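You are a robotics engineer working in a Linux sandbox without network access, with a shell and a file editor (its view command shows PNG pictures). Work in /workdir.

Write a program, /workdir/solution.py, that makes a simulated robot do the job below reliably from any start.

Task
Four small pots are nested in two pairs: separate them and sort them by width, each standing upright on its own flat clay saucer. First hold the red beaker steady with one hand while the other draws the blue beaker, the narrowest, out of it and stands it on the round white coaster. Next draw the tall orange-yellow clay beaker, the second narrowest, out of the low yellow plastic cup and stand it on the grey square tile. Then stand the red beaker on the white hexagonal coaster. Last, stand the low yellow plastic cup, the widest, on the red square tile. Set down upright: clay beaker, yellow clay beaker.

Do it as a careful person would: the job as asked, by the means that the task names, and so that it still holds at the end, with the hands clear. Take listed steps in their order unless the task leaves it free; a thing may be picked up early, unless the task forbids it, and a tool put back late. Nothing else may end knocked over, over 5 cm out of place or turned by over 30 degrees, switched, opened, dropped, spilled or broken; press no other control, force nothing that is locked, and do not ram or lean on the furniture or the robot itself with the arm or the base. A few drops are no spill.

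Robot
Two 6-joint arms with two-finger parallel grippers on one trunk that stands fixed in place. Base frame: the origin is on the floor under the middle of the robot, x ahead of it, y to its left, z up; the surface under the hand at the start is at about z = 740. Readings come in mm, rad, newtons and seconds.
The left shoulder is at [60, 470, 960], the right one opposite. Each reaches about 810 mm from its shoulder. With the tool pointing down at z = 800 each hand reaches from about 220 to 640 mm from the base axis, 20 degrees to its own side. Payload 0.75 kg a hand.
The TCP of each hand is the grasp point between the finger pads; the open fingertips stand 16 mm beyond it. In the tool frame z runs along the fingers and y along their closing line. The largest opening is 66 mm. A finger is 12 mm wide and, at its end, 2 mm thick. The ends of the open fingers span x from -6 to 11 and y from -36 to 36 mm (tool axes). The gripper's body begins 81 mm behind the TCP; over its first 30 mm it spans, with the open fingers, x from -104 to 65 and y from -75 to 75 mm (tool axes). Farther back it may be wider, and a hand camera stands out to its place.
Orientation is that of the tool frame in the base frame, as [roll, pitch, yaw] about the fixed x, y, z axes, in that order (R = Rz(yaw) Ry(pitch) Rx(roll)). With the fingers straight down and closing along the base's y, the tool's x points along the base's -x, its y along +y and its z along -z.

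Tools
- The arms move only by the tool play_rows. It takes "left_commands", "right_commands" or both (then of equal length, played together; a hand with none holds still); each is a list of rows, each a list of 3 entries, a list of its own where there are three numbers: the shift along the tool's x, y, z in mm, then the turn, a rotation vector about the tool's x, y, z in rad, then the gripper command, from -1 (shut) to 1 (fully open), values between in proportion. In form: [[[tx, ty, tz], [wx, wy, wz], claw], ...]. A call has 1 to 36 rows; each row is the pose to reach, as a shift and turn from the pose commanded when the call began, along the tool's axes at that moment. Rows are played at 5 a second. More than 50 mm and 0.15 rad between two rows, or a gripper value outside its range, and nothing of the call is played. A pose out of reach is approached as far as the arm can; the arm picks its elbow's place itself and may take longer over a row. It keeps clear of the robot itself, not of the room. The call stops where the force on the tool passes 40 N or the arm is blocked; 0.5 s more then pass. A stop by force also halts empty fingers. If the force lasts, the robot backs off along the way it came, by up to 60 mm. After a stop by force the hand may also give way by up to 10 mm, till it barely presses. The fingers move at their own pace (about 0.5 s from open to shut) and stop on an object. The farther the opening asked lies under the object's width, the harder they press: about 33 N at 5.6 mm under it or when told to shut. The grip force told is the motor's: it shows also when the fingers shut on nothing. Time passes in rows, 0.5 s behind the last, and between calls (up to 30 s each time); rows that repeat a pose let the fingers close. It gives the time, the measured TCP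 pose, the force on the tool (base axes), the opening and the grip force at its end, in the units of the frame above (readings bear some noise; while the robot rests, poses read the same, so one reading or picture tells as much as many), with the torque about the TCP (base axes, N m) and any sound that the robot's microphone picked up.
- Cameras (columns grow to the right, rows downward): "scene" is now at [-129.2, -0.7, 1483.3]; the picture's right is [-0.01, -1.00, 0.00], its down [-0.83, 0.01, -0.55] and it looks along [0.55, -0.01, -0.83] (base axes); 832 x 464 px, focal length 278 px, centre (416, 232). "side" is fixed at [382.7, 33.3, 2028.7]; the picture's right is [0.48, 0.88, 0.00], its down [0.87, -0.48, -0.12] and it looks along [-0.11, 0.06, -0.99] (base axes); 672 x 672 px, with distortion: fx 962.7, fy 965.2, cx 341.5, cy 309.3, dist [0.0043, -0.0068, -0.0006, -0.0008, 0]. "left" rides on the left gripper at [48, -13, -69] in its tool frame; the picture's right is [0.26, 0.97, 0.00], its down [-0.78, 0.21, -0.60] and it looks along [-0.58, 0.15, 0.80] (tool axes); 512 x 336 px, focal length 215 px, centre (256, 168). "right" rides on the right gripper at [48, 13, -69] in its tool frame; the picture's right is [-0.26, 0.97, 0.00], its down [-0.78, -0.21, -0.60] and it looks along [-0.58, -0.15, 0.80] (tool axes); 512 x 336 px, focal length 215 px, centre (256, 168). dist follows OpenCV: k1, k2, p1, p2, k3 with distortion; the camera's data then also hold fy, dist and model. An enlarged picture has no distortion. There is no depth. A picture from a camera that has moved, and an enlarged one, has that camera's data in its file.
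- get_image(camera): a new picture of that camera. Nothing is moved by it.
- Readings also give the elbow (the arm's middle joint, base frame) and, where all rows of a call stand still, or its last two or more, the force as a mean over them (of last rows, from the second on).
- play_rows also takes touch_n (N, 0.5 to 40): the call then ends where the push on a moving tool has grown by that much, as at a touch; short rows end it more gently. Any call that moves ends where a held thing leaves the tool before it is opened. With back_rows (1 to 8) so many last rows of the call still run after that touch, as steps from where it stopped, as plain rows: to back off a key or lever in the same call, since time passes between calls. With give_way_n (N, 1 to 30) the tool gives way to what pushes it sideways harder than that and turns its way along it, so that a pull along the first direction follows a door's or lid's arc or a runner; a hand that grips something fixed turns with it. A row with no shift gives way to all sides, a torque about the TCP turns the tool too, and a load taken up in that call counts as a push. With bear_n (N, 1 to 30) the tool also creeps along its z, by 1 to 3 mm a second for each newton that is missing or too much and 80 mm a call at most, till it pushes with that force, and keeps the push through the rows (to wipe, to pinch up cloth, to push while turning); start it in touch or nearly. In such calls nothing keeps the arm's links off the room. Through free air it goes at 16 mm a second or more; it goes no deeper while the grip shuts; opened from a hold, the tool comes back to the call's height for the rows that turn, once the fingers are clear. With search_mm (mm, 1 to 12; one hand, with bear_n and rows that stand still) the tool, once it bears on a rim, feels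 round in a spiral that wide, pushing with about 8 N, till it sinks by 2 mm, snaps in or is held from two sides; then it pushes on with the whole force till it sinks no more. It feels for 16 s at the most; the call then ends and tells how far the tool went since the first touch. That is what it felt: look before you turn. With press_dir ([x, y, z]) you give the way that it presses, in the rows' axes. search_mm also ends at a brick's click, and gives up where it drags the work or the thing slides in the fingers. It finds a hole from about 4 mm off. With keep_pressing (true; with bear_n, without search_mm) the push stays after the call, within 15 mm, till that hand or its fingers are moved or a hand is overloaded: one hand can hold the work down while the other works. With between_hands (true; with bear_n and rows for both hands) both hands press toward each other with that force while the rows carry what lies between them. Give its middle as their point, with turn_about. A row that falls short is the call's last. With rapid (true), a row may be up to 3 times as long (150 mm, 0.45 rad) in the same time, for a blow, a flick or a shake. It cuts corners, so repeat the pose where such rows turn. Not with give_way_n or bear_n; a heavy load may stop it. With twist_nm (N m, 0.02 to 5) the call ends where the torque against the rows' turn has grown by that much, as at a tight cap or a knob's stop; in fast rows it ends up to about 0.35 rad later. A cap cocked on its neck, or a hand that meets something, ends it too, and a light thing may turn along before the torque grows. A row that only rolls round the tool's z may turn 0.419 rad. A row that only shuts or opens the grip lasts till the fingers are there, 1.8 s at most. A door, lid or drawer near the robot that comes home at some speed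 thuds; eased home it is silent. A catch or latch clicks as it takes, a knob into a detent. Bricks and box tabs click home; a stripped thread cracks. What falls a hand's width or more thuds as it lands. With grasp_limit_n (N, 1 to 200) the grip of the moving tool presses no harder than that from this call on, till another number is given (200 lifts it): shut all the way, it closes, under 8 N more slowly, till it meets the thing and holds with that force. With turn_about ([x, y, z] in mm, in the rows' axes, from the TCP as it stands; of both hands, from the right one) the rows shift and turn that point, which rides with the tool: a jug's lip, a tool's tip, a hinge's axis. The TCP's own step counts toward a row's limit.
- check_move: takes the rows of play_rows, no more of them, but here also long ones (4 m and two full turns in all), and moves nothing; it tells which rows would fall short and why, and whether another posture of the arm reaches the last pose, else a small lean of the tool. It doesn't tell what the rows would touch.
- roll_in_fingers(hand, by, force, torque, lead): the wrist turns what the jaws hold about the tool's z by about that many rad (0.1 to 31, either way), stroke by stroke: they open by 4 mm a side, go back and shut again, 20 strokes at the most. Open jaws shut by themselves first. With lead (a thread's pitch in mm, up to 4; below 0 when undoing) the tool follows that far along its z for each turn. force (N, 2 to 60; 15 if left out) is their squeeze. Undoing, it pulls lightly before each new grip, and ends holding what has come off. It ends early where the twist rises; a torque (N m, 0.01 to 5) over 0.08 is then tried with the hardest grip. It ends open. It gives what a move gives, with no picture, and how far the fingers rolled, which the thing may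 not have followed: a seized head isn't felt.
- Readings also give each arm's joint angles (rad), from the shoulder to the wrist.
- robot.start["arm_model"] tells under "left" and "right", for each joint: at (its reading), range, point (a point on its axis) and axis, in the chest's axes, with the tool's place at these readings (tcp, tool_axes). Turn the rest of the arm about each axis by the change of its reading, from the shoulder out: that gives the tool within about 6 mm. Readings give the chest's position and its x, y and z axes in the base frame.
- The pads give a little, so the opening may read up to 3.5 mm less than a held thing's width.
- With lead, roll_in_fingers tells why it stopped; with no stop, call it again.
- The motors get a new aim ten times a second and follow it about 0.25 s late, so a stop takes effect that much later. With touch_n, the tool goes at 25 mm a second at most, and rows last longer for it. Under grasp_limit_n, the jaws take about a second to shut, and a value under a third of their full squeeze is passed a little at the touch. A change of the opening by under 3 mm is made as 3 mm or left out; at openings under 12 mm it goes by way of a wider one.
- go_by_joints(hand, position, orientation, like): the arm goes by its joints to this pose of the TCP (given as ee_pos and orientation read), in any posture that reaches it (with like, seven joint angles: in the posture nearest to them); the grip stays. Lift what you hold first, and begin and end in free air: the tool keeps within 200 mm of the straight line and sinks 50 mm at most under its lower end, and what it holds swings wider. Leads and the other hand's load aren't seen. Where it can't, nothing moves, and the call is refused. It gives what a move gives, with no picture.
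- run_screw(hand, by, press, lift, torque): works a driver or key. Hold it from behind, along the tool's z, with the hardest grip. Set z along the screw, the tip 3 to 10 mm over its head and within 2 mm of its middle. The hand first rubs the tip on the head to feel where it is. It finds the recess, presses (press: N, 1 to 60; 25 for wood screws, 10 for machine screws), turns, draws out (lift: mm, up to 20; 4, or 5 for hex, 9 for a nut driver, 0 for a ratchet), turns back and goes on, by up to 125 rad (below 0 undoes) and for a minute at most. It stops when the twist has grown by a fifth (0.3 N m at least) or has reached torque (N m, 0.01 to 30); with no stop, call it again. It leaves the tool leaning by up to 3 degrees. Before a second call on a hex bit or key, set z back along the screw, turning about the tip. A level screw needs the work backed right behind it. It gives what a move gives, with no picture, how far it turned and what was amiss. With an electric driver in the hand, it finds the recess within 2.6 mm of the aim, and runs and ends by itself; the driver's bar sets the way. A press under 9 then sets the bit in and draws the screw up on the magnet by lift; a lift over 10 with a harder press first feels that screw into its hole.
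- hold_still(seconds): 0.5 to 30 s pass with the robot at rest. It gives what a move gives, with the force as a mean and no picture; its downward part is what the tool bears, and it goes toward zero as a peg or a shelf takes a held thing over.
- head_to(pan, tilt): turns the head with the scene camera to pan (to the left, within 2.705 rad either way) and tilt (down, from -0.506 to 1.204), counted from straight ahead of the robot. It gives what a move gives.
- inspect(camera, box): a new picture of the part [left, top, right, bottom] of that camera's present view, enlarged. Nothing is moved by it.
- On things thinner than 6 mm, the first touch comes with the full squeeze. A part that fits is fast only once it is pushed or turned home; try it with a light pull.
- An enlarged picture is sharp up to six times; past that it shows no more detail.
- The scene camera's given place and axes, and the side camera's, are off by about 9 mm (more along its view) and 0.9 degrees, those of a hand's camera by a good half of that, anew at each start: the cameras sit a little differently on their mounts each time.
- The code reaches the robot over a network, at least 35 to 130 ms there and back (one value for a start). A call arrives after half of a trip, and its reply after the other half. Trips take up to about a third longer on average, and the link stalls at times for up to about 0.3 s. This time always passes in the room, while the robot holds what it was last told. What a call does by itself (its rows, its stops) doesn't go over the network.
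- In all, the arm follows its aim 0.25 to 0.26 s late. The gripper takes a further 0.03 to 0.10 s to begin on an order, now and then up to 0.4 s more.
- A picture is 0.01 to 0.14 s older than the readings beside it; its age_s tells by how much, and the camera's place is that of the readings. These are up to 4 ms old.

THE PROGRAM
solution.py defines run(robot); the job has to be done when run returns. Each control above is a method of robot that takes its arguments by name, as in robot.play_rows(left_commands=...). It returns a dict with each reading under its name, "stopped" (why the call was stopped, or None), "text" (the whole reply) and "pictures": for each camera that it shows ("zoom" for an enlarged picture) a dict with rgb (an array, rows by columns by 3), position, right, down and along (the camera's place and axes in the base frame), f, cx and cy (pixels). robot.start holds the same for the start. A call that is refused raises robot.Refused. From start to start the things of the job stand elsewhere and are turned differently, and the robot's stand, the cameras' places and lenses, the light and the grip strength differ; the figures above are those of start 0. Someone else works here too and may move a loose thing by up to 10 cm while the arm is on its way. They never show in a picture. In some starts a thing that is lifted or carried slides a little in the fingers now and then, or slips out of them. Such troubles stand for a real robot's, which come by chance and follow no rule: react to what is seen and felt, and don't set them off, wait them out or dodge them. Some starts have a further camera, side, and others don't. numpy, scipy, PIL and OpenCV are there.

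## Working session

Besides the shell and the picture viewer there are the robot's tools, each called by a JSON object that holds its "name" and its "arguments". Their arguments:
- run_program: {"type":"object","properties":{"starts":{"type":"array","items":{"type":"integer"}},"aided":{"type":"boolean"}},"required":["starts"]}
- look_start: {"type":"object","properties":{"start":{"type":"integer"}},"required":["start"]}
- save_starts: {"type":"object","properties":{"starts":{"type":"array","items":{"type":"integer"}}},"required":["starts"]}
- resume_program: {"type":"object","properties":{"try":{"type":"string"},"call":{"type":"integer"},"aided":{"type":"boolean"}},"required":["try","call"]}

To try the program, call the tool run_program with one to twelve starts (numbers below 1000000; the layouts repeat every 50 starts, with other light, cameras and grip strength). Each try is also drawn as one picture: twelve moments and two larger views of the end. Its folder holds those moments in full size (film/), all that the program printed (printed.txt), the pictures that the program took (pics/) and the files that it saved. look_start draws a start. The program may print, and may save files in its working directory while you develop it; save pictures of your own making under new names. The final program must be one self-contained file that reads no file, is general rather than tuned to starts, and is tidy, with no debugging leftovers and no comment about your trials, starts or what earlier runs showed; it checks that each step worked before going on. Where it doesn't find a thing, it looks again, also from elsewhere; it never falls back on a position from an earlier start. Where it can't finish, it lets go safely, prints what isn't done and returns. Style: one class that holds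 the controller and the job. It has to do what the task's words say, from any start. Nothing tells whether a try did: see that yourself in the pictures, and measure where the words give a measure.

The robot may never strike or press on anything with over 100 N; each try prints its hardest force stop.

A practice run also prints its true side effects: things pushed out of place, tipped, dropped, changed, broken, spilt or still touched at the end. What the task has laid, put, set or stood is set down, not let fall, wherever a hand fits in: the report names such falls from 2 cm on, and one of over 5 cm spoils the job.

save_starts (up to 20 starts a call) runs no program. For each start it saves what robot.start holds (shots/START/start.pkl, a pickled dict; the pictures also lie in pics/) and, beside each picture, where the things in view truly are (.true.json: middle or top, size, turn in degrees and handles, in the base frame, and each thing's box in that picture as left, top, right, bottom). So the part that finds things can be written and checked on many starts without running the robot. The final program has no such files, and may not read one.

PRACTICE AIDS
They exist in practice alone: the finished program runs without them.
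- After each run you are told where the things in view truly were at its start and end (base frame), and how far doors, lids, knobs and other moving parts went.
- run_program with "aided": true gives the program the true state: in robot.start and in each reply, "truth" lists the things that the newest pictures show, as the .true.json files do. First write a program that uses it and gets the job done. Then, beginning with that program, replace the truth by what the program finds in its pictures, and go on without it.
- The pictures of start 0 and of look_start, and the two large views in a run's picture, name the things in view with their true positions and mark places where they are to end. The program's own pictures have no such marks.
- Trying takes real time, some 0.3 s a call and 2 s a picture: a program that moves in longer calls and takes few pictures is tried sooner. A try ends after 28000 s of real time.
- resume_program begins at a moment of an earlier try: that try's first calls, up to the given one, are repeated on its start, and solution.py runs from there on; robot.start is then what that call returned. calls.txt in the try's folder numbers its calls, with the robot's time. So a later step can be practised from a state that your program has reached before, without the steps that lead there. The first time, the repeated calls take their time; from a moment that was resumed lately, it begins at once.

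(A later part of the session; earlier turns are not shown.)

{"name": "run_program", "arguments": {"starts": [1122,1027,1121,1200,1203,1207,1211,1214,1218,1223,1229,1233], "aided": true}}

```text
start 1122: the program ran to its end; ended at 357 s after 243 calls; force stops 0; side effects: none; picture: runs/027_start1122/film.png
truly, at the start (base frame, mm): red clay beaker middle [269.0, 190.0, 767.0], turned -90.0 degrees; blue clay beaker middle [270.0, 190.0, 781.0], turned -90.0 degrees; round clay coaster middle [384.0, 282.0, 743.0], turned -58.0 degrees; yellow clay beaker middle [270.0, -10.0, 775.0], turned -90.0 degrees; damp clay tile middle [352.0, -130.0, 743.0], turned 177.0 degrees; hexagonal clay coaster middle [374.0, 128.0, 743.0], turned 29.0 degrees; yellow slip cup middle [270.0, -10.0, 756.0], turned -90.0 degrees; red clay ornament middle [384.0, 23.0, 743.0], turned 143.0 degrees; wheel speed dial middle [545.0, 330.0, 794.0], turned to 0.0 degrees (shut 0.0, open 120.0); dry clay vase middle [505.0, 30.0, 780.0], turned -90.0 degrees; wheel head middle [650.0, 330.0, 838.0], turned to 0.0 degrees (shut 0.0, open 180.0); kitchen scale tare button middle [484.0, 485.0, 759.0], slid to -0.0 (shut 0.0, open 2.0); lump of soft clay middle [520.0, -215.0, 766.0]; mini pottery wheel middle [620.0, 330.0, 787.0], turned -90.0 degrees; damp clay cup middle [590.0, 185.0, 774.0], turned -90.0 degrees; canvas board middle [545.0, -220.0, 746.0], turned -90.0 degrees
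truly, at the end (base frame, mm): red clay beaker middle [375.0, 126.0, 773.0], turned -71.0 degrees; blue clay beaker middle [380.0, 283.0, 782.0], turned -91.0 degrees; round clay coaster middle [384.0, 282.0, 743.0], turned -58.0 degrees; yellow clay beaker middle [352.0, -131.0, 778.0], turned -100.0 degrees; damp clay tile middle [352.0, -130.0, 743.0], turned 177.0 degrees; hexagonal clay coaster middle [374.0, 128.0, 743.0], turned 29.0 degrees; yellow slip cup middle [385.0, 26.0, 763.0], turned -139.0 degrees; red clay ornament middle [384.0, 23.0, 743.0], turned 143.0 degrees; kitchen scale tare button middle [484.0, 485.0, 759.0], slid to -0.0 (shut 0.0, open 2.0); wheel speed dial middle [545.0, 330.0, 794.0], turned to 0.0 degrees (shut 0.0, open 120.0); kitchen scale middle [570.0, 540.0, 749.0], turned -90.0 degrees; sanding sponge middle [543.0, -577.0, 753.0]; wheel head middle [650.0, 330.0, 838.0], turned to 0.0 degrees (shut 0.0, open 180.0); lump of soft clay middle [520.0, -215.0, 766.0]; mini pottery wheel middle [620.0, 330.0, 787.0], turned -90.0 degrees; canvas board middle [545.0, -220.0, 746.0], turned -90.0 degrees
truly, parts that move: wheel speed dial turns from 0 (shut) to 120 (open) degrees: 0 at the start, 0 to 0 on the way, 0 at the end; wheel head turns from 0 (shut) to 180 (open) degrees: 0 at the start, 0 to 0 on the way, 0 at the end; kitchen scale tare button slides from 0 (shut) to 2 (open) mm: -0 at the start, -0 to -0 on the way, -0 at the end

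start 1027: the program ran to its end; ended at 319 s after 226 calls; force stops 0; side effects: none; picture: runs/027_start1027/film.png
truly, at the start (base frame, mm): red clay beaker middle [319.0, 140.0, 767.0], turned -90.0 degrees; blue clay beaker middle [320.0, 139.0, 781.0], turned -90.0 degrees; round clay coaster middle [285.0, 253.0, 743.0], turned -63.0 degrees; yellow clay beaker middle [320.0, -60.0, 775.0], turned -90.0 degrees; damp clay tile middle [290.0, -161.0, 743.0], turned 12.0 degrees; hexagonal clay coaster middle [434.0, 159.0, 743.0], turned -169.0 degrees; yellow slip cup middle [320.0, -60.0, 756.0], turned -90.0 degrees; red clay ornament middle [396.0, -12.0, 743.0], turned -174.0 degrees; wheel speed dial middle [595.0, 280.0, 794.0], turned to 0.0 degrees (shut 0.0, open 120.0); dry clay vase middle [555.0, -20.0, 780.0], turned -90.0 degrees; wheel head middle [700.0, 280.0, 838.0], turned to 0.0 degrees (shut 0.0, open 180.0); damp clay cup middle [640.0, 135.0, 774.0], turned -90.0 degrees; kitchen scale tare button middle [534.0, 435.0, 759.0], slid to -0.0 (shut 0.0, open 2.0); mini pottery wheel middle [670.0, 280.0, 787.0], turned -90.0 degrees; ware board middle [595.0, 55.0, 744.0], turned -90.0 degrees; lump of soft clay middle [570.0, -266.0, 766.0]
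truly, at the end (base frame, mm): red clay beaker middle [432.0, 158.0, 773.0], turned -80.0 degrees; blue clay beaker middle [284.0, 252.0, 782.0], turned -121.0 degrees; round clay coaster middle [286.0, 253.0, 743.0], turned -63.0 degrees; yellow clay beaker middle [289.0, -161.0, 778.0], turned -100.0 degrees; damp clay tile middle [290.0, -161.0, 743.0], turned 12.0 degrees; hexagonal clay coaster middle [434.0, 159.0, 743.0], turned -169.0 degrees; yellow slip cup middle [397.0, -15.0, 763.0], turned -70.0 degrees; red clay ornament middle [396.0, -12.0, 743.0], turned -174.0 degrees; kitchen scale tare button middle [534.0, 435.0, 759.0], slid to -0.0 (shut 0.0, open 2.0); wheel speed dial middle [595.0, 280.0, 794.0], turned to 0.0 degrees (shut 0.0, open 120.0); lump of soft clay middle [570.0, -266.0, 766.0]; kitchen scale middle [620.0, 490.0, 749.0], turned -90.0 degrees; canvas board middle [595.0, -270.0, 746.0], turned -90.0 degrees; sanding sponge middle [592.0, -628.0, 753.0]; clay roller middle [655.0, -270.0, 765.0], turned -90.0 degrees; wheel head middle [700.0, 280.0, 838.0], turned to 0.0 degrees (shut 0.0, open 180.0)
truly, parts that move: wheel speed dial turns from 0 (shut) to 120 (open) degrees: 0 at the start, 0 to 0 on the way, 0 at the end; wheel head turns from 0 (shut) to 180 (open) degrees: 0 at the start, 0 to 0 on the way, 0 at the end; kitchen scale tare button slides from 0 (shut) to 2 (open) mm: -0 at the start, -0 to -0 on the way, -0 at the end; top drawer slides from 0 (shut) to 304 (open) mm: 0 at the start, 0 to 0 on the way, 0 at the end

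start 1121: the program ran to its end; ended at 355 s after 241 calls; force stops 0; side effects: none; picture: runs/027_start1121/film.png
truly, at the start (base frame, mm): red clay beaker middle [269.0, 140.0, 767.0], turned -90.0 degrees; blue clay beaker middle [270.0, 140.0, 781.0], turned -90.0 degrees; round clay coaster middle [336.0, 325.0, 743.0], turned -158.0 degrees; yellow clay beaker middle [270.0, -60.0, 775.0], turned -90.0 degrees; damp clay tile middle [395.0, -104.0, 743.0], turned -8.0 degrees; hexagonal clay coaster middle [398.0, 202.0, 743.0], turned -39.0 degrees; yellow slip cup middle [270.0, -60.0, 756.0], turned -90.0 degrees; red clay ornament middle [416.0, -8.0, 743.0], turned 24.0 degrees; wheel speed dial middle [545.0, 280.0, 794.0], turned to 0.0 degrees (shut 0.0, open 120.0); dry clay vase middle [505.0, -20.0, 780.0], turned -90.0 degrees; wheel head middle [650.0, 280.0, 838.0], turned to 0.0 degrees (shut 0.0, open 180.0); damp clay cup middle [590.0, 135.0, 774.0], turned -90.0 degrees; mini pottery wheel middle [620.0, 280.0, 787.0], turned -90.0 degrees; kitchen scale tare button middle [484.0, 435.0, 759.0], slid to -0.0 (shut 0.0, open 2.0); ware board middle [545.0, 55.0, 744.0], turned -90.0 degrees; unpainted clay star middle [598.0, -26.0, 752.0], turned -90.0 degrees
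truly, at the end (base frame, mm): red clay beaker middle [400.0, 200.0, 773.0], turned -30.0 degrees; blue clay beaker middle [336.0, 324.0, 782.0], turned -101.0 degrees; round clay coaster middle [336.0, 325.0, 743.0], turned -158.0 degrees; yellow clay beaker middle [394.0, -104.0, 778.0], turned -140.0 degrees; damp clay tile middle [395.0, -104.0, 743.0], turned -8.0 degrees; hexagonal clay coaster middle [398.0, 202.0, 743.0], turned -39.0 degrees; yellow slip cup middle [418.0, -12.0, 763.0], turned -19.0 degrees; red clay ornament middle [416.0, -8.0, 743.0], turned 24.0 degrees; kitchen scale tare button middle [484.0, 435.0, 759.0], slid to -0.0 (shut 0.0, open 2.0); wheel speed dial middle [545.0, 280.0, 794.0], turned to 0.0 degrees (shut 0.0, open 120.0); kitchen scale middle [570.0, 490.0, 749.0], turned -90.0 degrees; lump of soft clay middle [520.0, -265.0, 766.0]; canvas board middle [545.0, -270.0, 746.0], turned -90.0 degrees; sanding sponge middle [543.0, -627.0, 753.0]; wheel head middle [650.0, 280.0, 838.0], turned to 0.0 degrees (shut 0.0, open 180.0); mini pottery wheel middle [620.0, 280.0, 787.0], turned -90.0 degrees
truly, parts that move: wheel speed dial turns from 0 (shut) to 120 (open) degrees: 0 at the start, 0 to 0 on the way, 0 at the end; wheel head turns from 0 (shut) to 180 (open) degrees: 0 at the start, 0 to 0 on the way, 0 at the end; kitchen scale tare button slides from 0 (shut) to 2 (open) mm: -0 at the start, -0 to -0 on the way, -0 at the end
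the yellow plastic cup is no longer where it was

start 1200: the program ran to its end; ended at 366 s after 244 calls; force stops 0; side effects: none; picture: runs/027_start1200/film.png
truly, at the start (base frame, mm): red clay beaker middle [319.0, 190.0, 767.0], turned -90.0 degrees; blue clay beaker middle [320.0, 189.0, 781.0], turned -90.0 degrees; round clay coaster middle [378.0, 378.0, 743.0], turned -129.0 degrees; yellow clay beaker middle [320.0, -10.0, 775.0], turned -90.0 degrees; damp clay tile middle [343.0, -140.0, 743.0], turned 91.0 degrees; hexagonal clay coaster middle [446.0, 125.0, 743.0], turned 87.0 degrees; yellow slip cup middle [320.0, -10.0, 756.0], turned -90.0 degrees; red clay ornament middle [331.0, 92.0, 743.0], turned 123.0 degrees; dry clay vase middle [555.0, 30.0, 780.0], turned -90.0 degrees; ware board middle [595.0, 105.0, 744.0], turned -90.0 degrees; wheel speed dial middle [595.0, 330.0, 794.0], turned to 0.0 degrees (shut 0.0, open 120.0); lump of soft clay middle [570.0, -216.0, 766.0]; unpainted clay star middle [648.0, 24.0, 752.0], turned -90.0 degrees; damp clay bowl middle [642.0, 100.0, 762.0], turned -90.0 degrees; canvas board middle [595.0, -220.0, 746.0], turned -90.0 degrees; damp clay cup middle [640.0, 185.0, 774.0], turned -90.0 degrees
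truly, at the end (base frame, mm): red clay beaker middle [446.0, 126.0, 773.0], turned -51.0 degrees; blue clay beaker middle [378.0, 378.0, 782.0], turned -92.0 degrees; round clay coaster middle [378.0, 378.0, 743.0], turned -129.0 degrees; yellow clay beaker middle [342.0, -140.0, 778.0], turned -103.0 degrees; damp clay tile middle [343.0, -140.0, 743.0], turned 91.0 degrees; hexagonal clay coaster middle [446.0, 125.0, 743.0], turned 88.0 degrees; yellow slip cup middle [331.0, 90.0, 763.0], turned -90.0 degrees; red clay ornament middle [331.0, 92.0, 743.0], turned 123.0 degrees; kitchen scale tare button middle [534.0, 485.0, 759.0], slid to -0.0 (shut 0.0, open 2.0); wheel speed dial middle [595.0, 330.0, 794.0], turned to 0.0 degrees (shut 0.0, open 120.0); sanding sponge middle [592.0, -578.0, 753.0]; kitchen scale middle [620.0, 540.0, 749.0], turned -90.0 degrees; lump of soft clay middle [570.0, -216.0, 766.0]; wheel head middle [700.0, 330.0, 838.0], turned to 0.0 degrees (shut 0.0, open 180.0); canvas board middle [595.0, -220.0, 746.0], turned -90.0 degrees; mini pottery wheel middle [670.0, 330.0, 787.0], turned -90.0 degrees
truly, parts that move: wheel speed dial turns from 0 (shut) to 120 (open) degrees: 0 at the start, 0 to 0 on the way, 0 at the end; wheel head turns from 0 (shut) to 180 (open) degrees: 0 at the start, 0 to 0 on the way, 0 at the end; kitchen scale tare button slides from 0 (shut) to 2 (open) mm: -0 at the start, -0 to -0 on the way, -0 at the end; top drawer slides from 0 (shut) to 304 (open) mm: 0 at the start, 0 to 0 on the way, 0 at the end

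start 1203: the program ran to its end; ended at 345 s after 234 calls; force stops 0; side effects: none; picture: runs/027_start1203/film.png
truly, at the start (base frame, mm): red clay beaker middle [319.0, 140.0, 767.0], turned -90.0 degrees; blue clay beaker middle [320.0, 139.0, 781.0], turned -90.0 degrees; round clay coaster middle [431.0, 159.0, 743.0], turned -73.0 degrees; yellow clay beaker middle [320.0, -60.0, 775.0], turned -90.0 degrees; damp clay tile middle [438.0, -262.0, 743.0], turned -132.0 degrees; hexagonal clay coaster middle [462.0, 56.0, 743.0], turned -95.0 degrees; yellow slip cup middle [320.0, -60.0, 756.0], turned -90.0 degrees; red clay ornament middle [342.0, 60.0, 743.0], turned 174.0 degrees; wheel speed dial middle [595.0, 280.0, 794.0], turned to 0.0 degrees (shut 0.0, open 120.0); dry clay vase middle [555.0, -20.0, 780.0], turned -90.0 degrees; damp clay cup middle [640.0, 135.0, 774.0], turned -90.0 degrees; wheel head middle [700.0, 280.0, 838.0], turned to 0.0 degrees (shut 0.0, open 180.0); lump of soft clay middle [570.0, -266.0, 766.0]; ware board middle [595.0, 55.0, 744.0], turned -90.0 degrees; mini pottery wheel middle [670.0, 280.0, 787.0], turned -90.0 degrees; damp clay bowl middle [642.0, 50.0, 762.0], turned -90.0 degrees
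truly, at the end (base frame, mm): red clay beaker middle [460.0, 55.0, 773.0], turned -80.0 degrees; blue clay beaker middle [425.0, 157.0, 782.0], turned -91.0 degrees; round clay coaster middle [431.0, 159.0, 743.0], turned -73.0 degrees; yellow clay beaker middle [439.0, -261.0, 778.0], turned -120.0 degrees; damp clay tile middle [438.0, -262.0, 743.0], turned -132.0 degrees; hexagonal clay coaster middle [462.0, 56.0, 743.0], turned -95.0 degrees; yellow slip cup middle [343.0, 60.0, 763.0], turned -99.0 degrees; red clay ornament middle [342.0, 60.0, 743.0], turned 174.0 degrees; kitchen scale tare button middle [534.0, 435.0, 759.0], slid to -0.0 (shut 0.0, open 2.0); lump of soft clay middle [570.0, -266.0, 766.0]; wheel speed dial middle [595.0, 280.0, 794.0], turned to 0.0 degrees (shut 0.0, open 120.0); kitchen scale middle [620.0, 490.0, 749.0], turned -90.0 degrees; canvas board middle [595.0, -270.0, 746.0], turned -90.0 degrees; sanding sponge middle [592.0, -628.0, 753.0]; clay roller middle [655.0, -270.0, 765.0], turned -90.0 degrees; wheel head middle [700.0, 280.0, 838.0], turned to 0.0 degrees (shut 0.0, open 180.0)
truly, parts that move: wheel speed dial turns from 0 (shut) to 120 (open) degrees: 0 at the start, 0 to 0 on the way, 0 at the end; wheel head turns from 0 (shut) to 180 (open) degrees: 0 at the start, 0 to 0 on the way, 0 at the end; kitchen scale tare button slides from 0 (shut) to 2 (open) mm: -0 at the start, -0 to -0 on the way, -0 at the end; top drawer slides from 0 (shut) to 304 (open) mm: 0 at the start, 0 to 0 on the way, 0 at the end

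start 1207: the program ran to its end; ended at 331 s after 232 calls; force stops 0; side effects: none; picture: runs/027_start1207/film.png
truly, at the start (base frame, mm): red clay beaker middle [369.0, 90.0, 767.0], turned -90.0 degrees; blue clay beaker middle [370.0, 90.0, 781.0], turned -90.0 degrees; round clay coaster middle [517.0, 265.0, 743.0], turned -157.0 degrees; yellow clay beaker middle [370.0, -110.0, 775.0], turned -90.0 degrees; damp clay tile middle [542.0, -158.0, 743.0], turned -168.0 degrees; hexagonal clay coaster middle [377.0, -16.0, 743.0], turned 175.0 degrees; yellow slip cup middle [370.0, -110.0, 756.0], turned -90.0 degrees; red clay ornament middle [479.0, 60.0, 743.0], turned -78.0 degrees; dry clay vase middle [605.0, -70.0, 780.0], turned -90.0 degrees; wheel speed dial middle [645.0, 230.0, 794.0], turned to 0.0 degrees (shut 0.0, open 120.0); kitchen scale tare button middle [584.0, 385.0, 759.0], slid to -0.0 (shut 0.0, open 2.0)
truly, at the end (base frame, mm): red clay beaker middle [377.0, -15.0, 773.0], turned -90.0 degrees; blue clay beaker middle [517.0, 264.0, 782.0], turned -90.0 degrees; round clay coaster middle [517.0, 265.0, 743.0], turned -158.0 degrees; yellow clay beaker middle [539.0, -158.0, 778.0], turned -90.0 degrees; damp clay tile middle [542.0, -158.0, 743.0], turned -168.0 degrees; hexagonal clay coaster middle [377.0, -16.0, 743.0], turned 175.0 degrees; yellow slip cup middle [479.0, 61.0, 763.0], turned -119.0 degrees; red clay ornament middle [479.0, 60.0, 743.0], turned -78.0 degrees; kitchen scale tare button middle [584.0, 385.0, 759.0], slid to -0.0 (shut 0.0, open 2.0); lump of soft clay middle [620.0, -315.0, 766.0]; kitchen scale middle [670.0, 440.0, 749.0], turned -90.0 degrees; wheel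 speed dial middle [645.0, 230.0, 794.0], turned to 0.0 degrees (shut 0.0, open 120.0); canvas board middle [645.0, -320.0, 746.0], turned -90.0 degrees
truly, parts that move: wheel speed dial turns from 0 (shut) to 120 (open) degrees: 0 at the start, 0 to 0 on the way, 0 at the end; kitchen scale tare button slides from 0 (shut) to 2 (open) mm: -0 at the start, -0 to -0 on the way, -0 at the end; wheel head turns from 0 (shut) to 180 (open) degrees: 0 at the start, 0 to 0 on the way, 0 at the end; top drawer slides from 0 (shut) to 304 (open) mm: 0 at the start, 0 to 0 on the way, 0 at the end

start 1211: the program ran to its end; ended at 320 s after 231 calls; force stops 0; side effects: none; picture: runs/027_start1211/film.png
truly, at the start (base frame, mm): red clay beaker middle [319.0, 140.0, 767.0], turned -90.0 degrees; blue clay beaker middle [320.0, 140.0, 781.0], turned -90.0 degrees; round clay coaster middle [354.0, 241.0, 743.0], turned 175.0 degrees; yellow clay beaker middle [320.0, -60.0, 775.0], turned -90.0 degrees; damp clay tile middle [345.0, -234.0, 743.0], turned 73.0 degrees; hexagonal clay coaster middle [449.0, 41.0, 743.0], turned -97.0 degrees; yellow slip cup middle [320.0, -60.0, 756.0], turned -90.0 degrees; red clay ornament middle [441.0, -58.0, 743.0], turned 94.0 degrees; wheel speed dial middle [595.0, 280.0, 794.0], turned to 0.0 degrees (shut 0.0, open 120.0); dry clay vase middle [555.0, -20.0, 780.0], turned -90.0 degrees
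truly, at the end (base frame, mm): red clay beaker middle [447.0, 42.0, 773.0], turned -120.0 degrees; blue clay beaker middle [354.0, 241.0, 782.0], turned -111.0 degrees; round clay coaster middle [354.0, 241.0, 743.0], turned 175.0 degrees; yellow clay beaker middle [345.0, -233.0, 778.0], turned -100.0 degrees; damp clay tile middle [345.0, -234.0, 743.0], turned 73.0 degrees; hexagonal clay coaster middle [449.0, 41.0, 743.0], turned -97.0 degrees; yellow slip cup middle [443.0, -58.0, 763.0], turned -90.0 degrees; red clay ornament middle [441.0, -58.0, 743.0], turned 94.0 degrees; kitchen scale tare button middle [534.0, 435.0, 759.0], slid to -0.0 (shut 0.0, open 2.0); wheel speed dial middle [595.0, 280.0, 794.0], turned to 0.0 degrees (shut 0.0, open 120.0); lump of soft clay middle [570.0, -265.0, 766.0]; kitchen scale middle [620.0, 490.0, 749.0], turned -90.0 degrees; canvas board middle [595.0, -270.0, 746.0], turned -90.0 degrees; sanding sponge middle [593.0, -627.0, 753.0]; wheel head middle [700.0, 280.0, 838.0], turned to 0.0 degrees (shut 0.0, open 180.0); clay roller middle [655.0, -270.0, 765.0], turned -90.0 degrees
truly, parts that move: wheel speed dial turns from 0 (shut) to 120 (open) degrees: 0 at the start, 0 to 0 on the way, 0 at the end; wheel head turns from 0 (shut) to 180 (open) degrees: 0 at the start, 0 to 0 on the way, 0 at the end; kitchen scale tare button slides from 0 (shut) to 2 (open) mm: -0 at the start, -0 to -0 on the way, -0 at the end; top drawer slides from 0 (shut) to 304 (open) mm: 0 at the start, 0 to 0 on the way, 0 at the end

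start 1214: the program ran to its end; ended at 326 s after 230 calls; force stops 0; side effects: none; picture: runs/027_start1214/film.png
truly, at the start (base frame, mm): red clay beaker middle [319.0, 90.0, 767.0], turned -90.0 degrees; blue clay beaker middle [320.0, 90.0, 781.0], turned -90.0 degrees; round clay coaster middle [467.0, 270.0, 743.0], turned -95.0 degrees; yellow clay beaker middle [320.0, -110.0, 775.0], turned -90.0 degrees; damp clay tile middle [415.0, -297.0, 743.0], turned 56.0 degrees; hexagonal clay coaster middle [459.0, 29.0, 743.0], turned 165.0 degrees; yellow slip cup middle [320.0, -110.0, 756.0], turned -90.0 degrees; red clay ornament middle [467.0, -116.0, 743.0], turned -164.0 degrees; dry clay vase middle [555.0, -70.0, 780.0], turned -90.0 degrees; lump of soft clay middle [570.0, -315.0, 766.0]; ware board middle [595.0, 5.0, 744.0], turned -90.0 degrees; unpainted clay star middle [648.0, -76.0, 752.0], turned -90.0 degrees; canvas board middle [595.0, -320.0, 746.0], turned -90.0 degrees; damp clay bowl middle [642.0, 0.0, 762.0], turned -90.0 degrees; wheel speed dial middle [595.0, 230.0, 794.0], turned to 0.0 degrees (shut 0.0, open 120.0); damp clay cup middle [640.0, 85.0, 774.0], turned -90.0 degrees
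truly, at the end (base frame, mm): red clay beaker middle [457.0, 30.0, 773.0], turned -100.0 degrees; blue clay beaker middle [468.0, 269.0, 782.0], turned -71.0 degrees; round clay coaster middle [467.0, 270.0, 743.0], turned -95.0 degrees; yellow clay beaker middle [414.0, -297.0, 778.0], turned -108.0 degrees; damp clay tile middle [415.0, -297.0, 743.0], turned 56.0 degrees; hexagonal clay coaster middle [459.0, 29.0, 743.0], turned 165.0 degrees; yellow slip cup middle [469.0, -116.0, 763.0], turned -83.0 degrees; red clay ornament middle [467.0, -116.0, 743.0], turned -164.0 degrees; kitchen scale tare button middle [534.0, 385.0, 759.0], slid to -0.0 (shut 0.0, open 2.0); lump of soft clay middle [570.0, -315.0, 766.0]; canvas board middle [595.0, -320.0, 746.0], turned -90.0 degrees; kitchen scale middle [620.0, 440.0, 749.0], turned -90.0 degrees; wheel speed dial middle [595.0, 230.0, 794.0], turned to 0.0 degrees (shut 0.0, open 120.0); clay roller middle [655.0, -320.0, 765.0], turned -90.0 degrees; sanding sponge middle [593.0, -677.0, 753.0]
truly, parts that move: wheel speed dial turns from 0 (shut) to 120 (open) degrees: 0 at the start, 0 to 0 on the way, 0 at the end; kitchen scale tare button slides from 0 (shut) to 2 (open) mm: -0 at the start, -0 to -0 on the way, -0 at the end; wheel head turns from 0 (shut) to 180 (open) degrees: 0 at the start, 0 to 0 on the way, 0 at the end

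start 1218: the program ran to its end; ended at 330 s after 229 calls; force stops 0; side effects: none; picture: runs/027_start1218/film.png
truly, at the start (base frame, mm): red clay beaker middle [319.0, 190.0, 767.0], turned -90.0 degrees; blue clay beaker middle [320.0, 189.0, 781.0], turned -90.0 degrees; round clay coaster middle [438.0, 348.0, 743.0], turned -178.0 degrees; yellow clay beaker middle [320.0, -10.0, 775.0], turned -90.0 degrees; damp clay tile middle [411.0, -120.0, 743.0], turned 69.0 degrees; hexagonal clay coaster middle [466.0, 150.0, 743.0], turned -87.0 degrees; yellow slip cup middle [320.0, -10.0, 756.0], turned -90.0 degrees; red clay ornament middle [422.0, 18.0, 743.0], turned 10.0 degrees; dry clay vase middle [555.0, 30.0, 780.0], turned -90.0 degrees; lump of soft clay middle [570.0, -216.0, 766.0]; wheel speed dial middle [595.0, 330.0, 794.0], turned to 0.0 degrees (shut 0.0, open 120.0); canvas board middle [595.0, -220.0, 746.0], turned -90.0 degrees; ware board middle [595.0, 105.0, 744.0], turned -90.0 degrees; unpainted clay star middle [648.0, 24.0, 752.0], turned -90.0 degrees; damp clay bowl middle [642.0, 100.0, 762.0], turned -90.0 degrees; clay roller middle [655.0, -220.0, 765.0], turned -90.0 degrees
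truly, at the end (base frame, mm): red clay beaker middle [466.0, 150.0, 773.0], turned -81.0 degrees; blue clay beaker middle [437.0, 347.0, 782.0], turned -66.0 degrees; round clay coaster middle [438.0, 348.0, 743.0], turned -178.0 degrees; yellow clay beaker middle [412.0, -119.0, 778.0], turned -111.0 degrees; damp clay tile middle [411.0, -120.0, 743.0], turned 69.0 degrees; hexagonal clay coaster middle [466.0, 150.0, 743.0], turned -87.0 degrees; yellow slip cup middle [426.0, 16.0, 763.0], turned -59.0 degrees; red clay ornament middle [422.0, 18.0, 743.0], turned 10.0 degrees; kitchen scale tare button middle [534.0, 485.0, 759.0], slid to -0.0 (shut 0.0, open 2.0); wheel speed dial middle [595.0, 330.0, 794.0], turned to 0.0 degrees (shut 0.0, open 120.0); sanding sponge middle [592.0, -578.0, 753.0]; lump of soft clay middle [570.0, -216.0, 766.0]; kitchen scale middle [620.0, 540.0, 749.0], turned -90.0 degrees; wheel head middle [700.0, 330.0, 838.0], turned to 0.0 degrees (shut 0.0, open 180.0); canvas board middle [595.0, -220.0, 746.0], turned -90.0 degrees; mini pottery wheel middle [670.0, 330.0, 787.0], turned -90.0 degrees
truly, parts that move: wheel speed dial turns from 0 (shut) to 120 (open) degrees: 0 at the start, 0 to 0 on the way, 0 at the end; kitchen scale tare button slides from 0 (shut) to 2 (open) mm: -0 at the start, -0 to -0 on the way, -0 at the end; wheel head turns from 0 (shut) to 180 (open) degrees: 0 at the start, 0 to 0 on the way, 0 at the end; top drawer slides from 0 (shut) to 304 (open) mm: 0 at the start, 0 to 0 on the way, 0 at the end

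start 1223: the program ran to its end; ended at 359 s after 257 calls; force stops 0; side effects: none; picture: runs/027_start1223/film.png
truly, at the start (base frame, mm): red clay beaker middle [319.0, 140.0, 767.0], turned -90.0 degrees; blue clay beaker middle [320.0, 140.0, 781.0], turned -90.0 degrees; round clay coaster middle [399.0, 239.0, 743.0], turned 64.0 degrees; yellow clay beaker middle [320.0, -60.0, 775.0], turned -90.0 degrees; damp clay tile middle [374.0, -247.0, 743.0], turned 165.0 degrees; hexagonal clay coaster middle [466.0, 72.0, 743.0], turned -4.0 degrees; yellow slip cup middle [320.0, -60.0, 756.0], turned -90.0 degrees; red clay ornament middle [490.0, -111.0, 743.0], turned -63.0 degrees; dry clay vase middle [555.0, -20.0, 780.0], turned -90.0 degrees; lump of soft clay middle [570.0, -265.0, 766.0]; wheel speed dial middle [595.0, 280.0, 794.0], turned to 0.0 degrees (shut 0.0, open 120.0); canvas board middle [595.0, -270.0, 746.0], turned -90.0 degrees; ware board middle [595.0, 55.0, 744.0], turned -90.0 degrees; unpainted clay star middle [648.0, -26.0, 752.0], turned -90.0 degrees; damp clay cup middle [640.0, 135.0, 774.0], turned -90.0 degrees; damp clay bowl middle [642.0, 50.0, 762.0], turned -90.0 degrees
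truly, at the end (base frame, mm): red clay beaker middle [465.0, 73.0, 773.0], turned -90.0 degrees; blue clay beaker middle [397.0, 239.0, 782.0], turned -108.0 degrees; round clay coaster middle [399.0, 239.0, 743.0], turned 64.0 degrees; yellow clay beaker middle [371.0, -247.0, 778.0], turned -100.0 degrees; damp clay tile middle [374.0, -247.0, 743.0], turned 166.0 degrees; hexagonal clay coaster middle [466.0, 72.0, 743.0], turned -4.0 degrees; yellow slip cup middle [493.0, -111.0, 763.0], turned -90.0 degrees; red clay ornament middle [490.0, -111.0, 743.0], turned -63.0 degrees; kitchen scale tare button middle [534.0, 435.0, 759.0], slid to -0.0 (shut 0.0, open 2.0); wheel speed dial middle [595.0, 280.0, 794.0], turned to 0.0 degrees (shut 0.0, open 120.0); lump of soft clay middle [570.0, -265.0, 766.0]; kitchen scale middle [620.0, 490.0, 749.0], turned -90.0 degrees; canvas board middle [595.0, -270.0, 746.0], turned -90.0 degrees; sanding sponge middle [593.0, -627.0, 753.0]; wheel head middle [700.0, 280.0, 838.0], turned to 0.0 degrees (shut 0.0, open 180.0); mini pottery wheel middle [670.0, 280.0, 787.0], turned -90.0 degrees
truly, parts that move: wheel speed dial turns from 0 (shut) to 120 (open) degrees: 0 at the start, 0 to 0 on the way, 0 at the end; kitchen scale tare button slides from 0 (shut) to 2 (open) mm: -0 at the start, -0 to -0 on the way, -0 at the end; wheel head turns from 0 (shut) to 180 (open) degrees: 0 at the start, 0 to 0 on the way, 0 at the end; top drawer slides from 0 (shut) to 304 (open) mm: 0 at the start, 0 to 0 on the way, 0 at the end

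start 1229: the program ran to its end; ended at 347 s after 239 calls; force stops 0; side effects: none; picture: runs/027_start1229/film.png
truly, at the start (base frame, mm): red clay beaker middle [269.0, 140.0, 767.0], turned -90.0 degrees; blue clay beaker middle [270.0, 140.0, 781.0], turned -90.0 degrees; round clay coaster middle [447.0, 316.0, 743.0], turned -12.0 degrees; yellow clay beaker middle [270.0, -60.0, 775.0], turned -90.0 degrees; damp clay tile middle [344.0, -246.0, 743.0], turned 28.0 degrees; hexagonal clay coaster middle [380.0, 155.0, 743.0], turned -151.0 degrees; yellow slip cup middle [270.0, -60.0, 756.0], turned -90.0 degrees; red clay ornament middle [400.0, 38.0, 743.0], turned -10.0 degrees; wheel speed dial middle [545.0, 280.0, 794.0], turned to 0.0 degrees (shut 0.0, open 120.0); kitchen scale tare button middle [484.0, 435.0, 759.0], slid to -0.0 (shut 0.0, open 2.0); wheel head middle [650.0, 280.0, 838.0], turned to 0.0 degrees (shut 0.0, open 180.0); dry clay vase middle [505.0, -20.0, 780.0], turned -90.0 degrees; mini pottery wheel middle [620.0, 280.0, 787.0], turned -90.0 degrees; lump of soft clay middle [520.0, -265.0, 766.0]; kitchen scale middle [570.0, 490.0, 749.0], turned -90.0 degrees; canvas board middle [545.0, -270.0, 746.0], turned -90.0 degrees
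truly, at the end (base frame, mm): red clay beaker middle [381.0, 157.0, 773.0], turned -59.0 degrees; blue clay beaker middle [448.0, 315.0, 782.0], turned -61.0 degrees; round clay coaster middle [447.0, 316.0, 743.0], turned -12.0 degrees; yellow clay beaker middle [345.0, -245.0, 778.0], turned -102.0 degrees; damp clay tile middle [344.0, -246.0, 743.0], turned 28.0 degrees; hexagonal clay coaster middle [380.0, 155.0, 743.0], turned -151.0 degrees; yellow slip cup middle [399.0, 38.0, 763.0], turned -130.0 degrees; red clay ornament middle [400.0, 38.0, 743.0], turned -10.0 degrees; kitchen scale tare button middle [484.0, 435.0, 759.0], slid to -0.0 (shut 0.0, open 2.0); wheel speed dial middle [545.0, 280.0, 794.0], turned to 0.0 degrees (shut 0.0, open 120.0); lump of soft clay middle [520.0, -265.0, 766.0]; kitchen scale middle [570.0, 490.0, 749.0], turned -90.0 degrees; canvas board middle [545.0, -270.0, 746.0], turned -90.0 degrees; sanding sponge middle [543.0, -627.0, 753.0]; wheel head middle [650.0, 280.0, 838.0], turned to 0.0 degrees (shut 0.0, open 180.0); clay roller middle [605.0, -270.0, 765.0], turned -90.0 degrees
truly, parts that move: wheel speed dial turns from 0 (shut) to 120 (open) degrees: 0 at the start, 0 to 0 on the way, 0 at the end; kitchen scale tare button slides from 0 (shut) to 2 (open) mm: -0 at the start, -0 to -0 on the way, -0 at the end; wheel head turns from 0 (shut) to 180 (open) degrees: 0 at the start, 0 to 0 on the way, 0 at the end

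start 1233: the program ran to its end; ended at 356 s after 243 calls; force stops 0; side effects: none; picture: runs/027_start1233/film.png
truly, at the start (base frame, mm): red clay beaker middle [319.0, 140.0, 767.0], turned -90.0 degrees; blue clay beaker middle [320.0, 140.0, 781.0], turned -90.0 degrees; round clay coaster middle [485.0, 242.0, 743.0], turned -53.0 degrees; yellow clay beaker middle [320.0, -60.0, 775.0], turned -90.0 degrees; damp clay tile middle [449.0, -263.0, 743.0], turned -124.0 degrees; hexagonal clay coaster middle [448.0, 82.0, 743.0], turned 86.0 degrees; yellow slip cup middle [320.0, -60.0, 756.0], turned -90.0 degrees; red clay ornament middle [379.0, -148.0, 743.0], turned 131.0 degrees; wheel speed dial middle [595.0, 280.0, 794.0], turned to 0.0 degrees (shut 0.0, open 120.0); dry clay vase middle [555.0, -20.0, 780.0], turned -90.0 degrees; damp clay cup middle [640.0, 135.0, 774.0], turned -90.0 degrees; ware board middle [595.0, 55.0, 744.0], turned -90.0 degrees; wheel head middle [700.0, 280.0, 838.0], turned to 0.0 degrees (shut 0.0, open 180.0); mini pottery wheel middle [670.0, 280.0, 787.0], turned -90.0 degrees; damp clay bowl middle [642.0, 50.0, 762.0], turned -90.0 degrees; lump of soft clay middle [570.0, -265.0, 766.0]
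truly, at the end (base frame, mm): red clay beaker middle [448.0, 82.0, 773.0], turned -100.0 degrees; blue clay beaker middle [483.0, 241.0, 782.0], turned -72.0 degrees; round clay coaster middle [485.0, 242.0, 743.0], turned -53.0 degrees; yellow clay beaker middle [450.0, -265.0, 778.0], turned -121.0 degrees; damp clay tile middle [449.0, -263.0, 743.0], turned -124.0 degrees; hexagonal clay coaster middle [448.0, 82.0, 743.0], turned 86.0 degrees; yellow slip cup middle [380.0, -148.0, 763.0], turned -121.0 degrees; red clay ornament middle [379.0, -148.0, 743.0], turned 131.0 degrees; kitchen scale tare button middle [534.0, 435.0, 759.0], slid to -0.0 (shut 0.0, open 2.0); wheel speed dial middle [595.0, 280.0, 794.0], turned to 0.0 degrees (shut 0.0, open 120.0); lump of soft clay middle [570.0, -265.0, 766.0]; kitchen scale middle [620.0, 490.0, 749.0], turned -90.0 degrees; canvas board middle [595.0, -270.0, 746.0], turned -90.0 degrees; sanding sponge middle [593.0, -627.0, 753.0]; wheel head middle [700.0, 280.0, 838.0], turned to 0.0 degrees (shut 0.0, open 180.0); clay roller middle [655.0, -270.0, 765.0], turned -90.0 degrees
truly, parts that move: wheel speed dial turns from 0 (shut) to 120 (open) degrees: 0 at the start, 0 to 0 on the way, 0 at the end; wheel head turns from 0 (shut) to 180 (open) degrees: 0 at the start, 0 to 0 on the way, 0 at the end; kitchen scale tare button slides from 0 (shut) to 2 (open) mm: -0 at the start, -0 to -0 on the way, -0 at the end; top drawer slides from 0 (shut) to 304 (open) mm: 0 at the start, 0 to 0 on the way, 0 at the end
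```

```bash
cd /workdir && sed -n 1,330p sorter.py
```

```text
"""Take two nested pairs of pots apart and stand each pot on its own saucer.

The scene camera gives a top view of the bench. Matching the wood grain in the hand
cameras' pictures against it tells where the hands really are, which calibrates both arms
and all three cameras. Pots and saucers are located by fitting their outlines.
Lengths are in mm, angles in rad, and a pose is a 4 x 4 matrix.
"""
from contextlib import suppress
from itertools import product
from types import SimpleNamespace as Record

import cv2
import numpy as np
from scipy.ndimage import gaussian_filter1d
from scipy.spatial.transform import Rotation

BENCH = 740.0
SAUCER_HEIGHT = 7.0
AREA = np.array([[170, -430], [690, 530]])      # x, y corners of the part of the bench that is mapped
STRIP = np.array([[310, -150], [500, 450]])     # and of a part that is mostly bare wood
UP = np.array([0.0, 0.0, 1.0])

# profile: (radius, height) pairs; grips: height of the grasp above the foot, when free and when nested;
# floor: thickness of the bottom
POTS = {
    "blue": Record(label="blue beaker", saucer="round", outer="red", grips=(46, 62), floor=6,
                   profile=[(20, 0), (21.2, 3), (21.9, 68), (20.6, 70.6)]),
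    "orange": Record(label="orange-yellow clay beaker", saucer="grey", outer="yellow", grips=(38, 47), floor=6,
                     profile=[(22.6, 0), (24.3, 3), (24.9, 59), (23.7, 61.8)]),
    "red": Record(label="red beaker", saucer="hexagon", outer=None, grips=(29,), floor=6,
                  profile=[(25.3, 0), (26, 3), (27.4, 49), (27.3, 51.5), (26, 53)]),
    "yellow": Record(label="yellow plastic cup", saucer="tile", outer=None, grips=(22,), floor=4,
                     profile=[(28.6, 0), (30.7, 32.5)]),
}
# profile: the edge that shows best, as (radius of the corners, height) pairs
SAUCERS = {
    "round": Record(label="round white coaster", corners=48, profile=[(37.5, 5.8)]),
    "grey": Record(label="grey square tile", corners=4, profile=[(47.8, 5.8)]),
    "hexagon": Record(label="white hexagonal coaster", corners=6, profile=[(37.8, 5.8)]),
    "tile": Record(label="red square tile", corners=4, profile=[(40.5, 0), (40.5, 5.8)]),
}
THINGS = {**POTS, **SAUCERS}

SIDE = {"left": -1, "right": 1}                 # the arms are mirror images of each other
JOINTS = [0, 1, 3, 4, 5, 6]                     # the readings that belong to real joints
OPEN = 66.0
PAD = np.array([3.0, 0.0, 7.0])                 # middle of the finger pads, in the tool frame
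TRAVEL_HEIGHT = BENCH + 160
CARRY_HEIGHT = 28.0                             # over a saucer; leaves room for a pot to slide in the fingers
STANDOFF, ENTRY = 60.0, 24.0
LIFT = 70.0
STRAIGHT = 0.999                                # cosine of the lean up to which a pot stands straight
LEANS = [([0.0], 1.0), ([np.pi / 2], 0.97), ([0.2, 0.55, 0.9, 1.25], 0.82)]   # standing, lying, leaning: how likely
ROUNDS = 24                                     # looks at the whole bench, each with one step of the job
PATIENCE = 6                                    # troubles in a row at which the job is given up
MIDDLE = np.array([340.0, 20.0, BENCH])         # where both hands reach well
STAND_FRONT, STAND_TOP = 175.0, 835.0           # the robot's own stand
CLUTTER_TOP = BENCH + 100                       # the tools and wares at the back of the bench
HEADINGS = np.radians(np.arange(-180, 180, 10))
TILTS = np.radians([10, 20, 30, 40, 50, 58, 64])
LYING_TILTS = np.radians([30, 40, 50, 58, 64, 77, 90, -40, -50, -58, -77, -90])   # below 0 the hand is rolled over
RISKY = 26.0                                    # cost of a plan from which on a detour is sought
EASY_TILT = np.radians(30)
FRICTION = np.radians([0.18, 0.2, 0.35, 0.25, 0.22, 0.22])   # lag behind its command at which a joint starts to move
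SHOULDER_LOAD = np.radians([0, 1.1, 0, 0, 0, 0])             # the shoulder's sag and further friction at full reach
PLAY = np.radians([0.08, 0.1, 0.12, 0.35, 0.4, 0.25])        # spread of what the readings miss
# x, y, z, radius of balls that cover the gripper, in the tool frame
GRIPPER = np.array(
    [[x, side * y, z, r] for side in (-1, 1)
     for x, y, z, r in ((3, 35, 11, 5), (2, 37, -8, 11), (0, 42, -32, 16), (0, 47, -60, 21))]
    + [[x, y, -99, 21] for x in (-16, 16) for y in (-56, -19, 19, 56)]
    + [[54, -12, -76, 14], [54, 12, -76, 14], [-90, 0, -116, 28], [-50, 0, -125, 25]]
    + [[0, 0, -150, 38], [0, 0, -200, 45]], float)
FINGER_BALLS = 8

# Parts of the calibration vector, and how uncertain it is at first.
SCENE = slice(0, 6)
OFFSET = {"left": slice(6, 12), "right": slice(12, 18)}
SLACK = {"left": slice(18, 24), "right": slice(24, 30)}
MOUNT = {"left": slice(30, 36), "right": slice(36, 42)}
SPREAD = np.r_[10, 10, 14, [0.012] * 3, np.radians([0.8, 0.7, 0.7, 2.5, 2.5, 2.5] * 2), PLAY, PLAY,
               ([5.0] * 3 + [0.005] * 3) * 2]


class Trouble(Exception):
    """A step did not work out."""


# ---------------------------------------------------------------- geometry

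def unit(vector):
    return vector / np.linalg.norm(vector)


def make_pose(position, rotation=np.eye(3)):
    pose = np.eye(4)
    pose[:3, :3], pose[:3, 3] = rotation, position
    return pose


def turn(vector):
    return cv2.Rodrigues(np.asarray(vector, float))[0]


def about_y(angle):
    return turn([0, angle, 0])


def about_z(angle):
    return turn([0, 0, angle])


def turn_between(first, second):
    """Rotation vector, in base axes, from one pose to another."""
    return Rotation.from_matrix(second[:3, :3] @ first[:3, :3].T).as_rotvec()


def small_pose(step):
    return make_pose(step[:3], turn(step[3:]))


def shifted(pose, shift):
    return make_pose(pose[:3, 3] + shift, pose[:3, :3])


def apart(first, second):
    """The distance between two poses, seen from above."""
    return np.linalg.norm(first[:2, 3] - second[:2, 3])


def raised(pose):
    return shifted(pose, UP * max(TRAVEL_HEIGHT - pose[2, 3], 0))


def spun(pose, like):
    """A pose, turned about its own z axis to be as like another as it can."""
    return make_pose(pose[:3, 3], Rotation.align_vectors([pose[:3, 2]], [like[:3, 2]])[0].as_matrix() @ like[:3, :3])


def place(pose, points):
    return np.asarray(points, float) @ pose[:3, :3].T + pose[:3, 3]


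def blend(first, second, share):
    return make_pose(first[:3, 3] + share * (second[:3, 3] - first[:3, 3]),
                     turn(share * turn_between(first, second)) @ first[:3, :3])


def pointing(point, heading, tilt):
    """Tool pose with the pads at a point and the fingers leaning from straight down toward a heading."""
    rotation = about_z(heading) @ about_y(np.pi - tilt)
    return make_pose(point - rotation @ PAD, rotation)


def approach(grip):
    """Tool poses, in a pot's frame, on the way to a grip: backed off along the fingers, beside the pot, round it."""
    tool = np.linalg.inv(grip)
    return [tool @ make_pose(-STANDOFF * UP), shifted(tool, -ENTRY * unit(tool[:3, 2] * [1, 1, 0])), tool]


def surface(name):
    """Points whose hull is the shape of a thing, counted from the middle of its foot."""
    angles = np.linspace(0, 2 * np.pi, getattr(THINGS[name], "corners", 48), endpoint=False)
    return np.array([[r * np.cos(a), r * np.sin(a), z] for r, z in THINGS[name].profile for a in angles])


def radius(name):
    return max(r for r, _ in THINGS[name].profile)


def height(name):
    return THINGS[name].profile[-1][1]


def middle(name, pose):
    return place(pose, UP * height(name) / 2)


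def leaning(direction, angle):
    """The rotation that leans a pot toward a direction, with its x axis pointing as far down as it can."""
    return about_z(direction) @ about_y(angle)


def distance_to_pot(name, pose, points):
    local = place(np.linalg.inv(pose), points)
    out = np.hypot(local[..., 0], local[..., 1]) - radius(name)
    over = np.abs(local[..., 2] - height(name) / 2) - height(name) / 2
    return np.hypot(np.maximum(out, 0), np.maximum(over, 0)) + np.minimum(np.maximum(out, over), 0)


def body(tool, opening=OPEN):
    """Balls (x, y, z, radius) that cover a gripper."""
    centres = GRIPPER[:, :3].copy()
    centres[:FINGER_BALLS, 1] -= np.sign(centres[:FINGER_BALLS, 1]) * (OPEN - opening) / 2
    return np.c_[place(tool, centres), GRIPPER[:, 3]]


def ball_gaps(first, second):
    return np.linalg.norm(first[:, None, :3] - second[:, :3], axis=2) - first[:, 3:] - second[:, 3]


def risk(gaps):
    return np.sum((20 / gaps) ** 2) if np.min(gaps) > 4 else np.inf


def clash(first, second):
    """The risk that two grippers, given as balls, meet. The fingers are placed more exactly than the rest."""
    gaps = ball_gaps(first, second)
    fingers = (first[:, 3:] < 20) & (second[:, 3] < 20)
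    return risk(np.array([gaps[fingers].min() * 1.5, gaps[~fingers].min() / 2]))


def robust_fit(residuals, start, mean, covariance, scale):
    """Gauss-Newton with a Gaussian prior; residuals far over `scale` count little. Gives value and covariance."""
    prior = np.linalg.inv(covariance)
    steps = np.diag(np.sqrt(np.diag(covariance)) * 1e-3)
    value = start.copy()
    for _ in range(4):
        errors = residuals(value)
        slopes = np.array([(residuals(value + step) - errors) / step.sum() for step in steps])
        weighted = slopes / (1 + (errors / scale) ** 2)
        information = prior + weighted @ slopes.T
        value -= np.linalg.solve(information, weighted @ errors + prior @ (value - mean))
    return value, np.linalg.inv(information)


# ---------------------------------------------------------------- pictures

def make_view(picture, pose=None):
    if pose is None:
        axes = np.column_stack([picture["right"], picture["down"], picture["along"]])
        pose = make_pose(picture["position"], Rotation.from_matrix(axes).as_matrix())
    return Record(rgb=picture["rgb"], pose=pose, f=float(picture["f"]),
                  centre=np.array([picture["cx"], picture["cy"]]) - 0.5,
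                  covered=np.zeros(picture["rgb"].shape[:2], bool), hand=None, doubt=0.0)


def seen_from(view, pose):
    return Record(**{**vars(view), "pose": pose})


def depth(view, points):
    return np.maximum((points - view.pose[:3, 3]) @ view.pose[:3, 2], 1.0)


def project(view, points):
    local = (points - view.pose[:3, 3]) @ view.pose[:3, :3]
    return view.centre + view.f * local[..., :2] / np.maximum(local[..., 2:], 1.0)


def on_level(view, pixels, z):
    """Where the rays of some pixels meet the level z."""
    rays = (pixels - view.centre) / view.f @ view.pose[:3, :2].T + view.pose[:3, 2]
    return view.pose[:3, 3] + rays * (z - view.pose[2, 3]) / rays[..., 2:]


def sample(image, pixels, outside=0):
    pixels = np.array(pixels, np.float32, ndmin=3)
    return cv2.remap(image.astype(np.float32), pixels[..., 0], pixels[..., 1], cv2.INTER_LINEAR,
                     borderValue=outside)


def pixel_grid(shape):
    return np.dstack(np.meshgrid(np.arange(shape[1], dtype=float), np.arange(shape[0], dtype=float)))


def disc(size):
    return cv2.getStructuringElement(cv2.MORPH_ELLIPSE, (size, size))


def morph(mask, operation, size):
    return cv2.morphologyEx(mask.astype(np.uint8), operation, disc(size)) > 0


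def top_view(views):
    """Join views taken from one point into one that looks straight down, at a pixel per mm of bench."""
    eye = views[0].pose[:3, 3]
    rows, columns = AREA[1] - AREA[0]
    top = Record(pose=make_pose(eye, [[0, 1, 0], [1, 0, 0], [0, 0, -1]]), f=eye[2] - BENCH,
                 centre=(eye[:2] - AREA[0])[::-1], hand=None, doubt=0.0)
    ground = on_level(top, pixel_grid((rows, columns)), BENCH)
    total, weight = np.zeros((rows, columns, 3), np.float32), np.zeros((rows, columns), np.float32)
    for view in views:
        pixels = project(view, ground)
        share = sample(cv2.distanceTransform(np.pad(~view.covered, 1).astype(np.uint8), cv2.DIST_L2, 3)[1:-1, 1:-1],
                       pixels)
        share = np.clip(share - 1, 0, 30) * (depth(view, ground) > 10)
        total += sample(view.rgb, pixels) * share[..., None]
        weight += share
    top.rgb, top.covered = total / np.maximum(weight, 1e-6)[..., None], weight == 0
    return top


def log_tones(rgb):
    smooth = cv2.GaussianBlur(rgb.astype(np.float32), (0, 0), 0.7) + 8
    return np.log(np.dstack([smooth[..., 0] / smooth[..., 1], smooth[..., 2] / smooth[..., 1], smooth.mean(2)]))


def wood_tone(tones, colour):
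    """Median tones of the pixels that have about the given colour and are not dark."""
    near = (np.abs(tones[..., :2] - colour) < [0.11, 0.2]).all(-1) & (tones[..., 2] > 4.1)
    return np.median(tones[near], 0) if near.sum() > 500 else np.array([*colour, 4.8])


def wood_colour(view):
    """The colour that a camera gives to the bench, as log(red / green) and log(blue / green)."""
    points = np.dstack([*np.meshgrid(*np.linspace(*STRIP, 100).T), np.full((100, 100), BENCH)])
    pixels, tones = project(view, points), log_tones(view.rgb)
    shown = sample(view.covered, pixels, 1) == 0
    if shown.sum() < 200:
        raise Trouble("the bench does not show")
    return wood_tone(tones, np.median(sample(tones, pixels)[shown], 0)[:2])[:2]


def read_colours(view, colour, arms=0):
    """Add to a view: for each thing a signal that falls across its outline, the bare wood, and what is hidden.

    `colour` is that of the wood. `arms` is 1 where the fingers may show, and 2 for the rest of the arms, which glints.
    """
    tones = log_tones(view.rgb)
    red, blue, light = np.moveaxis(tones - [*colour, wood_tone(tones, colour)[2]], 2, 0).astype(np.float32)
    warm = (red + 0.1 * blue - 0.03) / 0.16
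    glare = np.clip((view.rgb[..., 0] - 232.0) / 8, 0, 2) * (blue > -1.1)   # too bright to tell orange from yellow
    signal = {"blue": (blue - red) / 1.1, "red": (red + 0.3 * blue) / 0.55,
              "orange": np.minimum(-blue / 0.6, 0.5 + warm + glare), "yellow": np.minimum(-blue / 0.8, 0.5 - warm)}
    signal = {name: np.clip(value, 0, 1) for name, value in signal.items()}
    view.paint = {name: value > 0.7 for name, value in signal.items()}
    painted = np.any(list(view.paint.values()), 0)
    white = (light + 1.5 * blue) / 0.6
    view.signal = {**signal, "tile": signal["red"], "round": white, "hexagon": white, "grey": light / 0.25}
```

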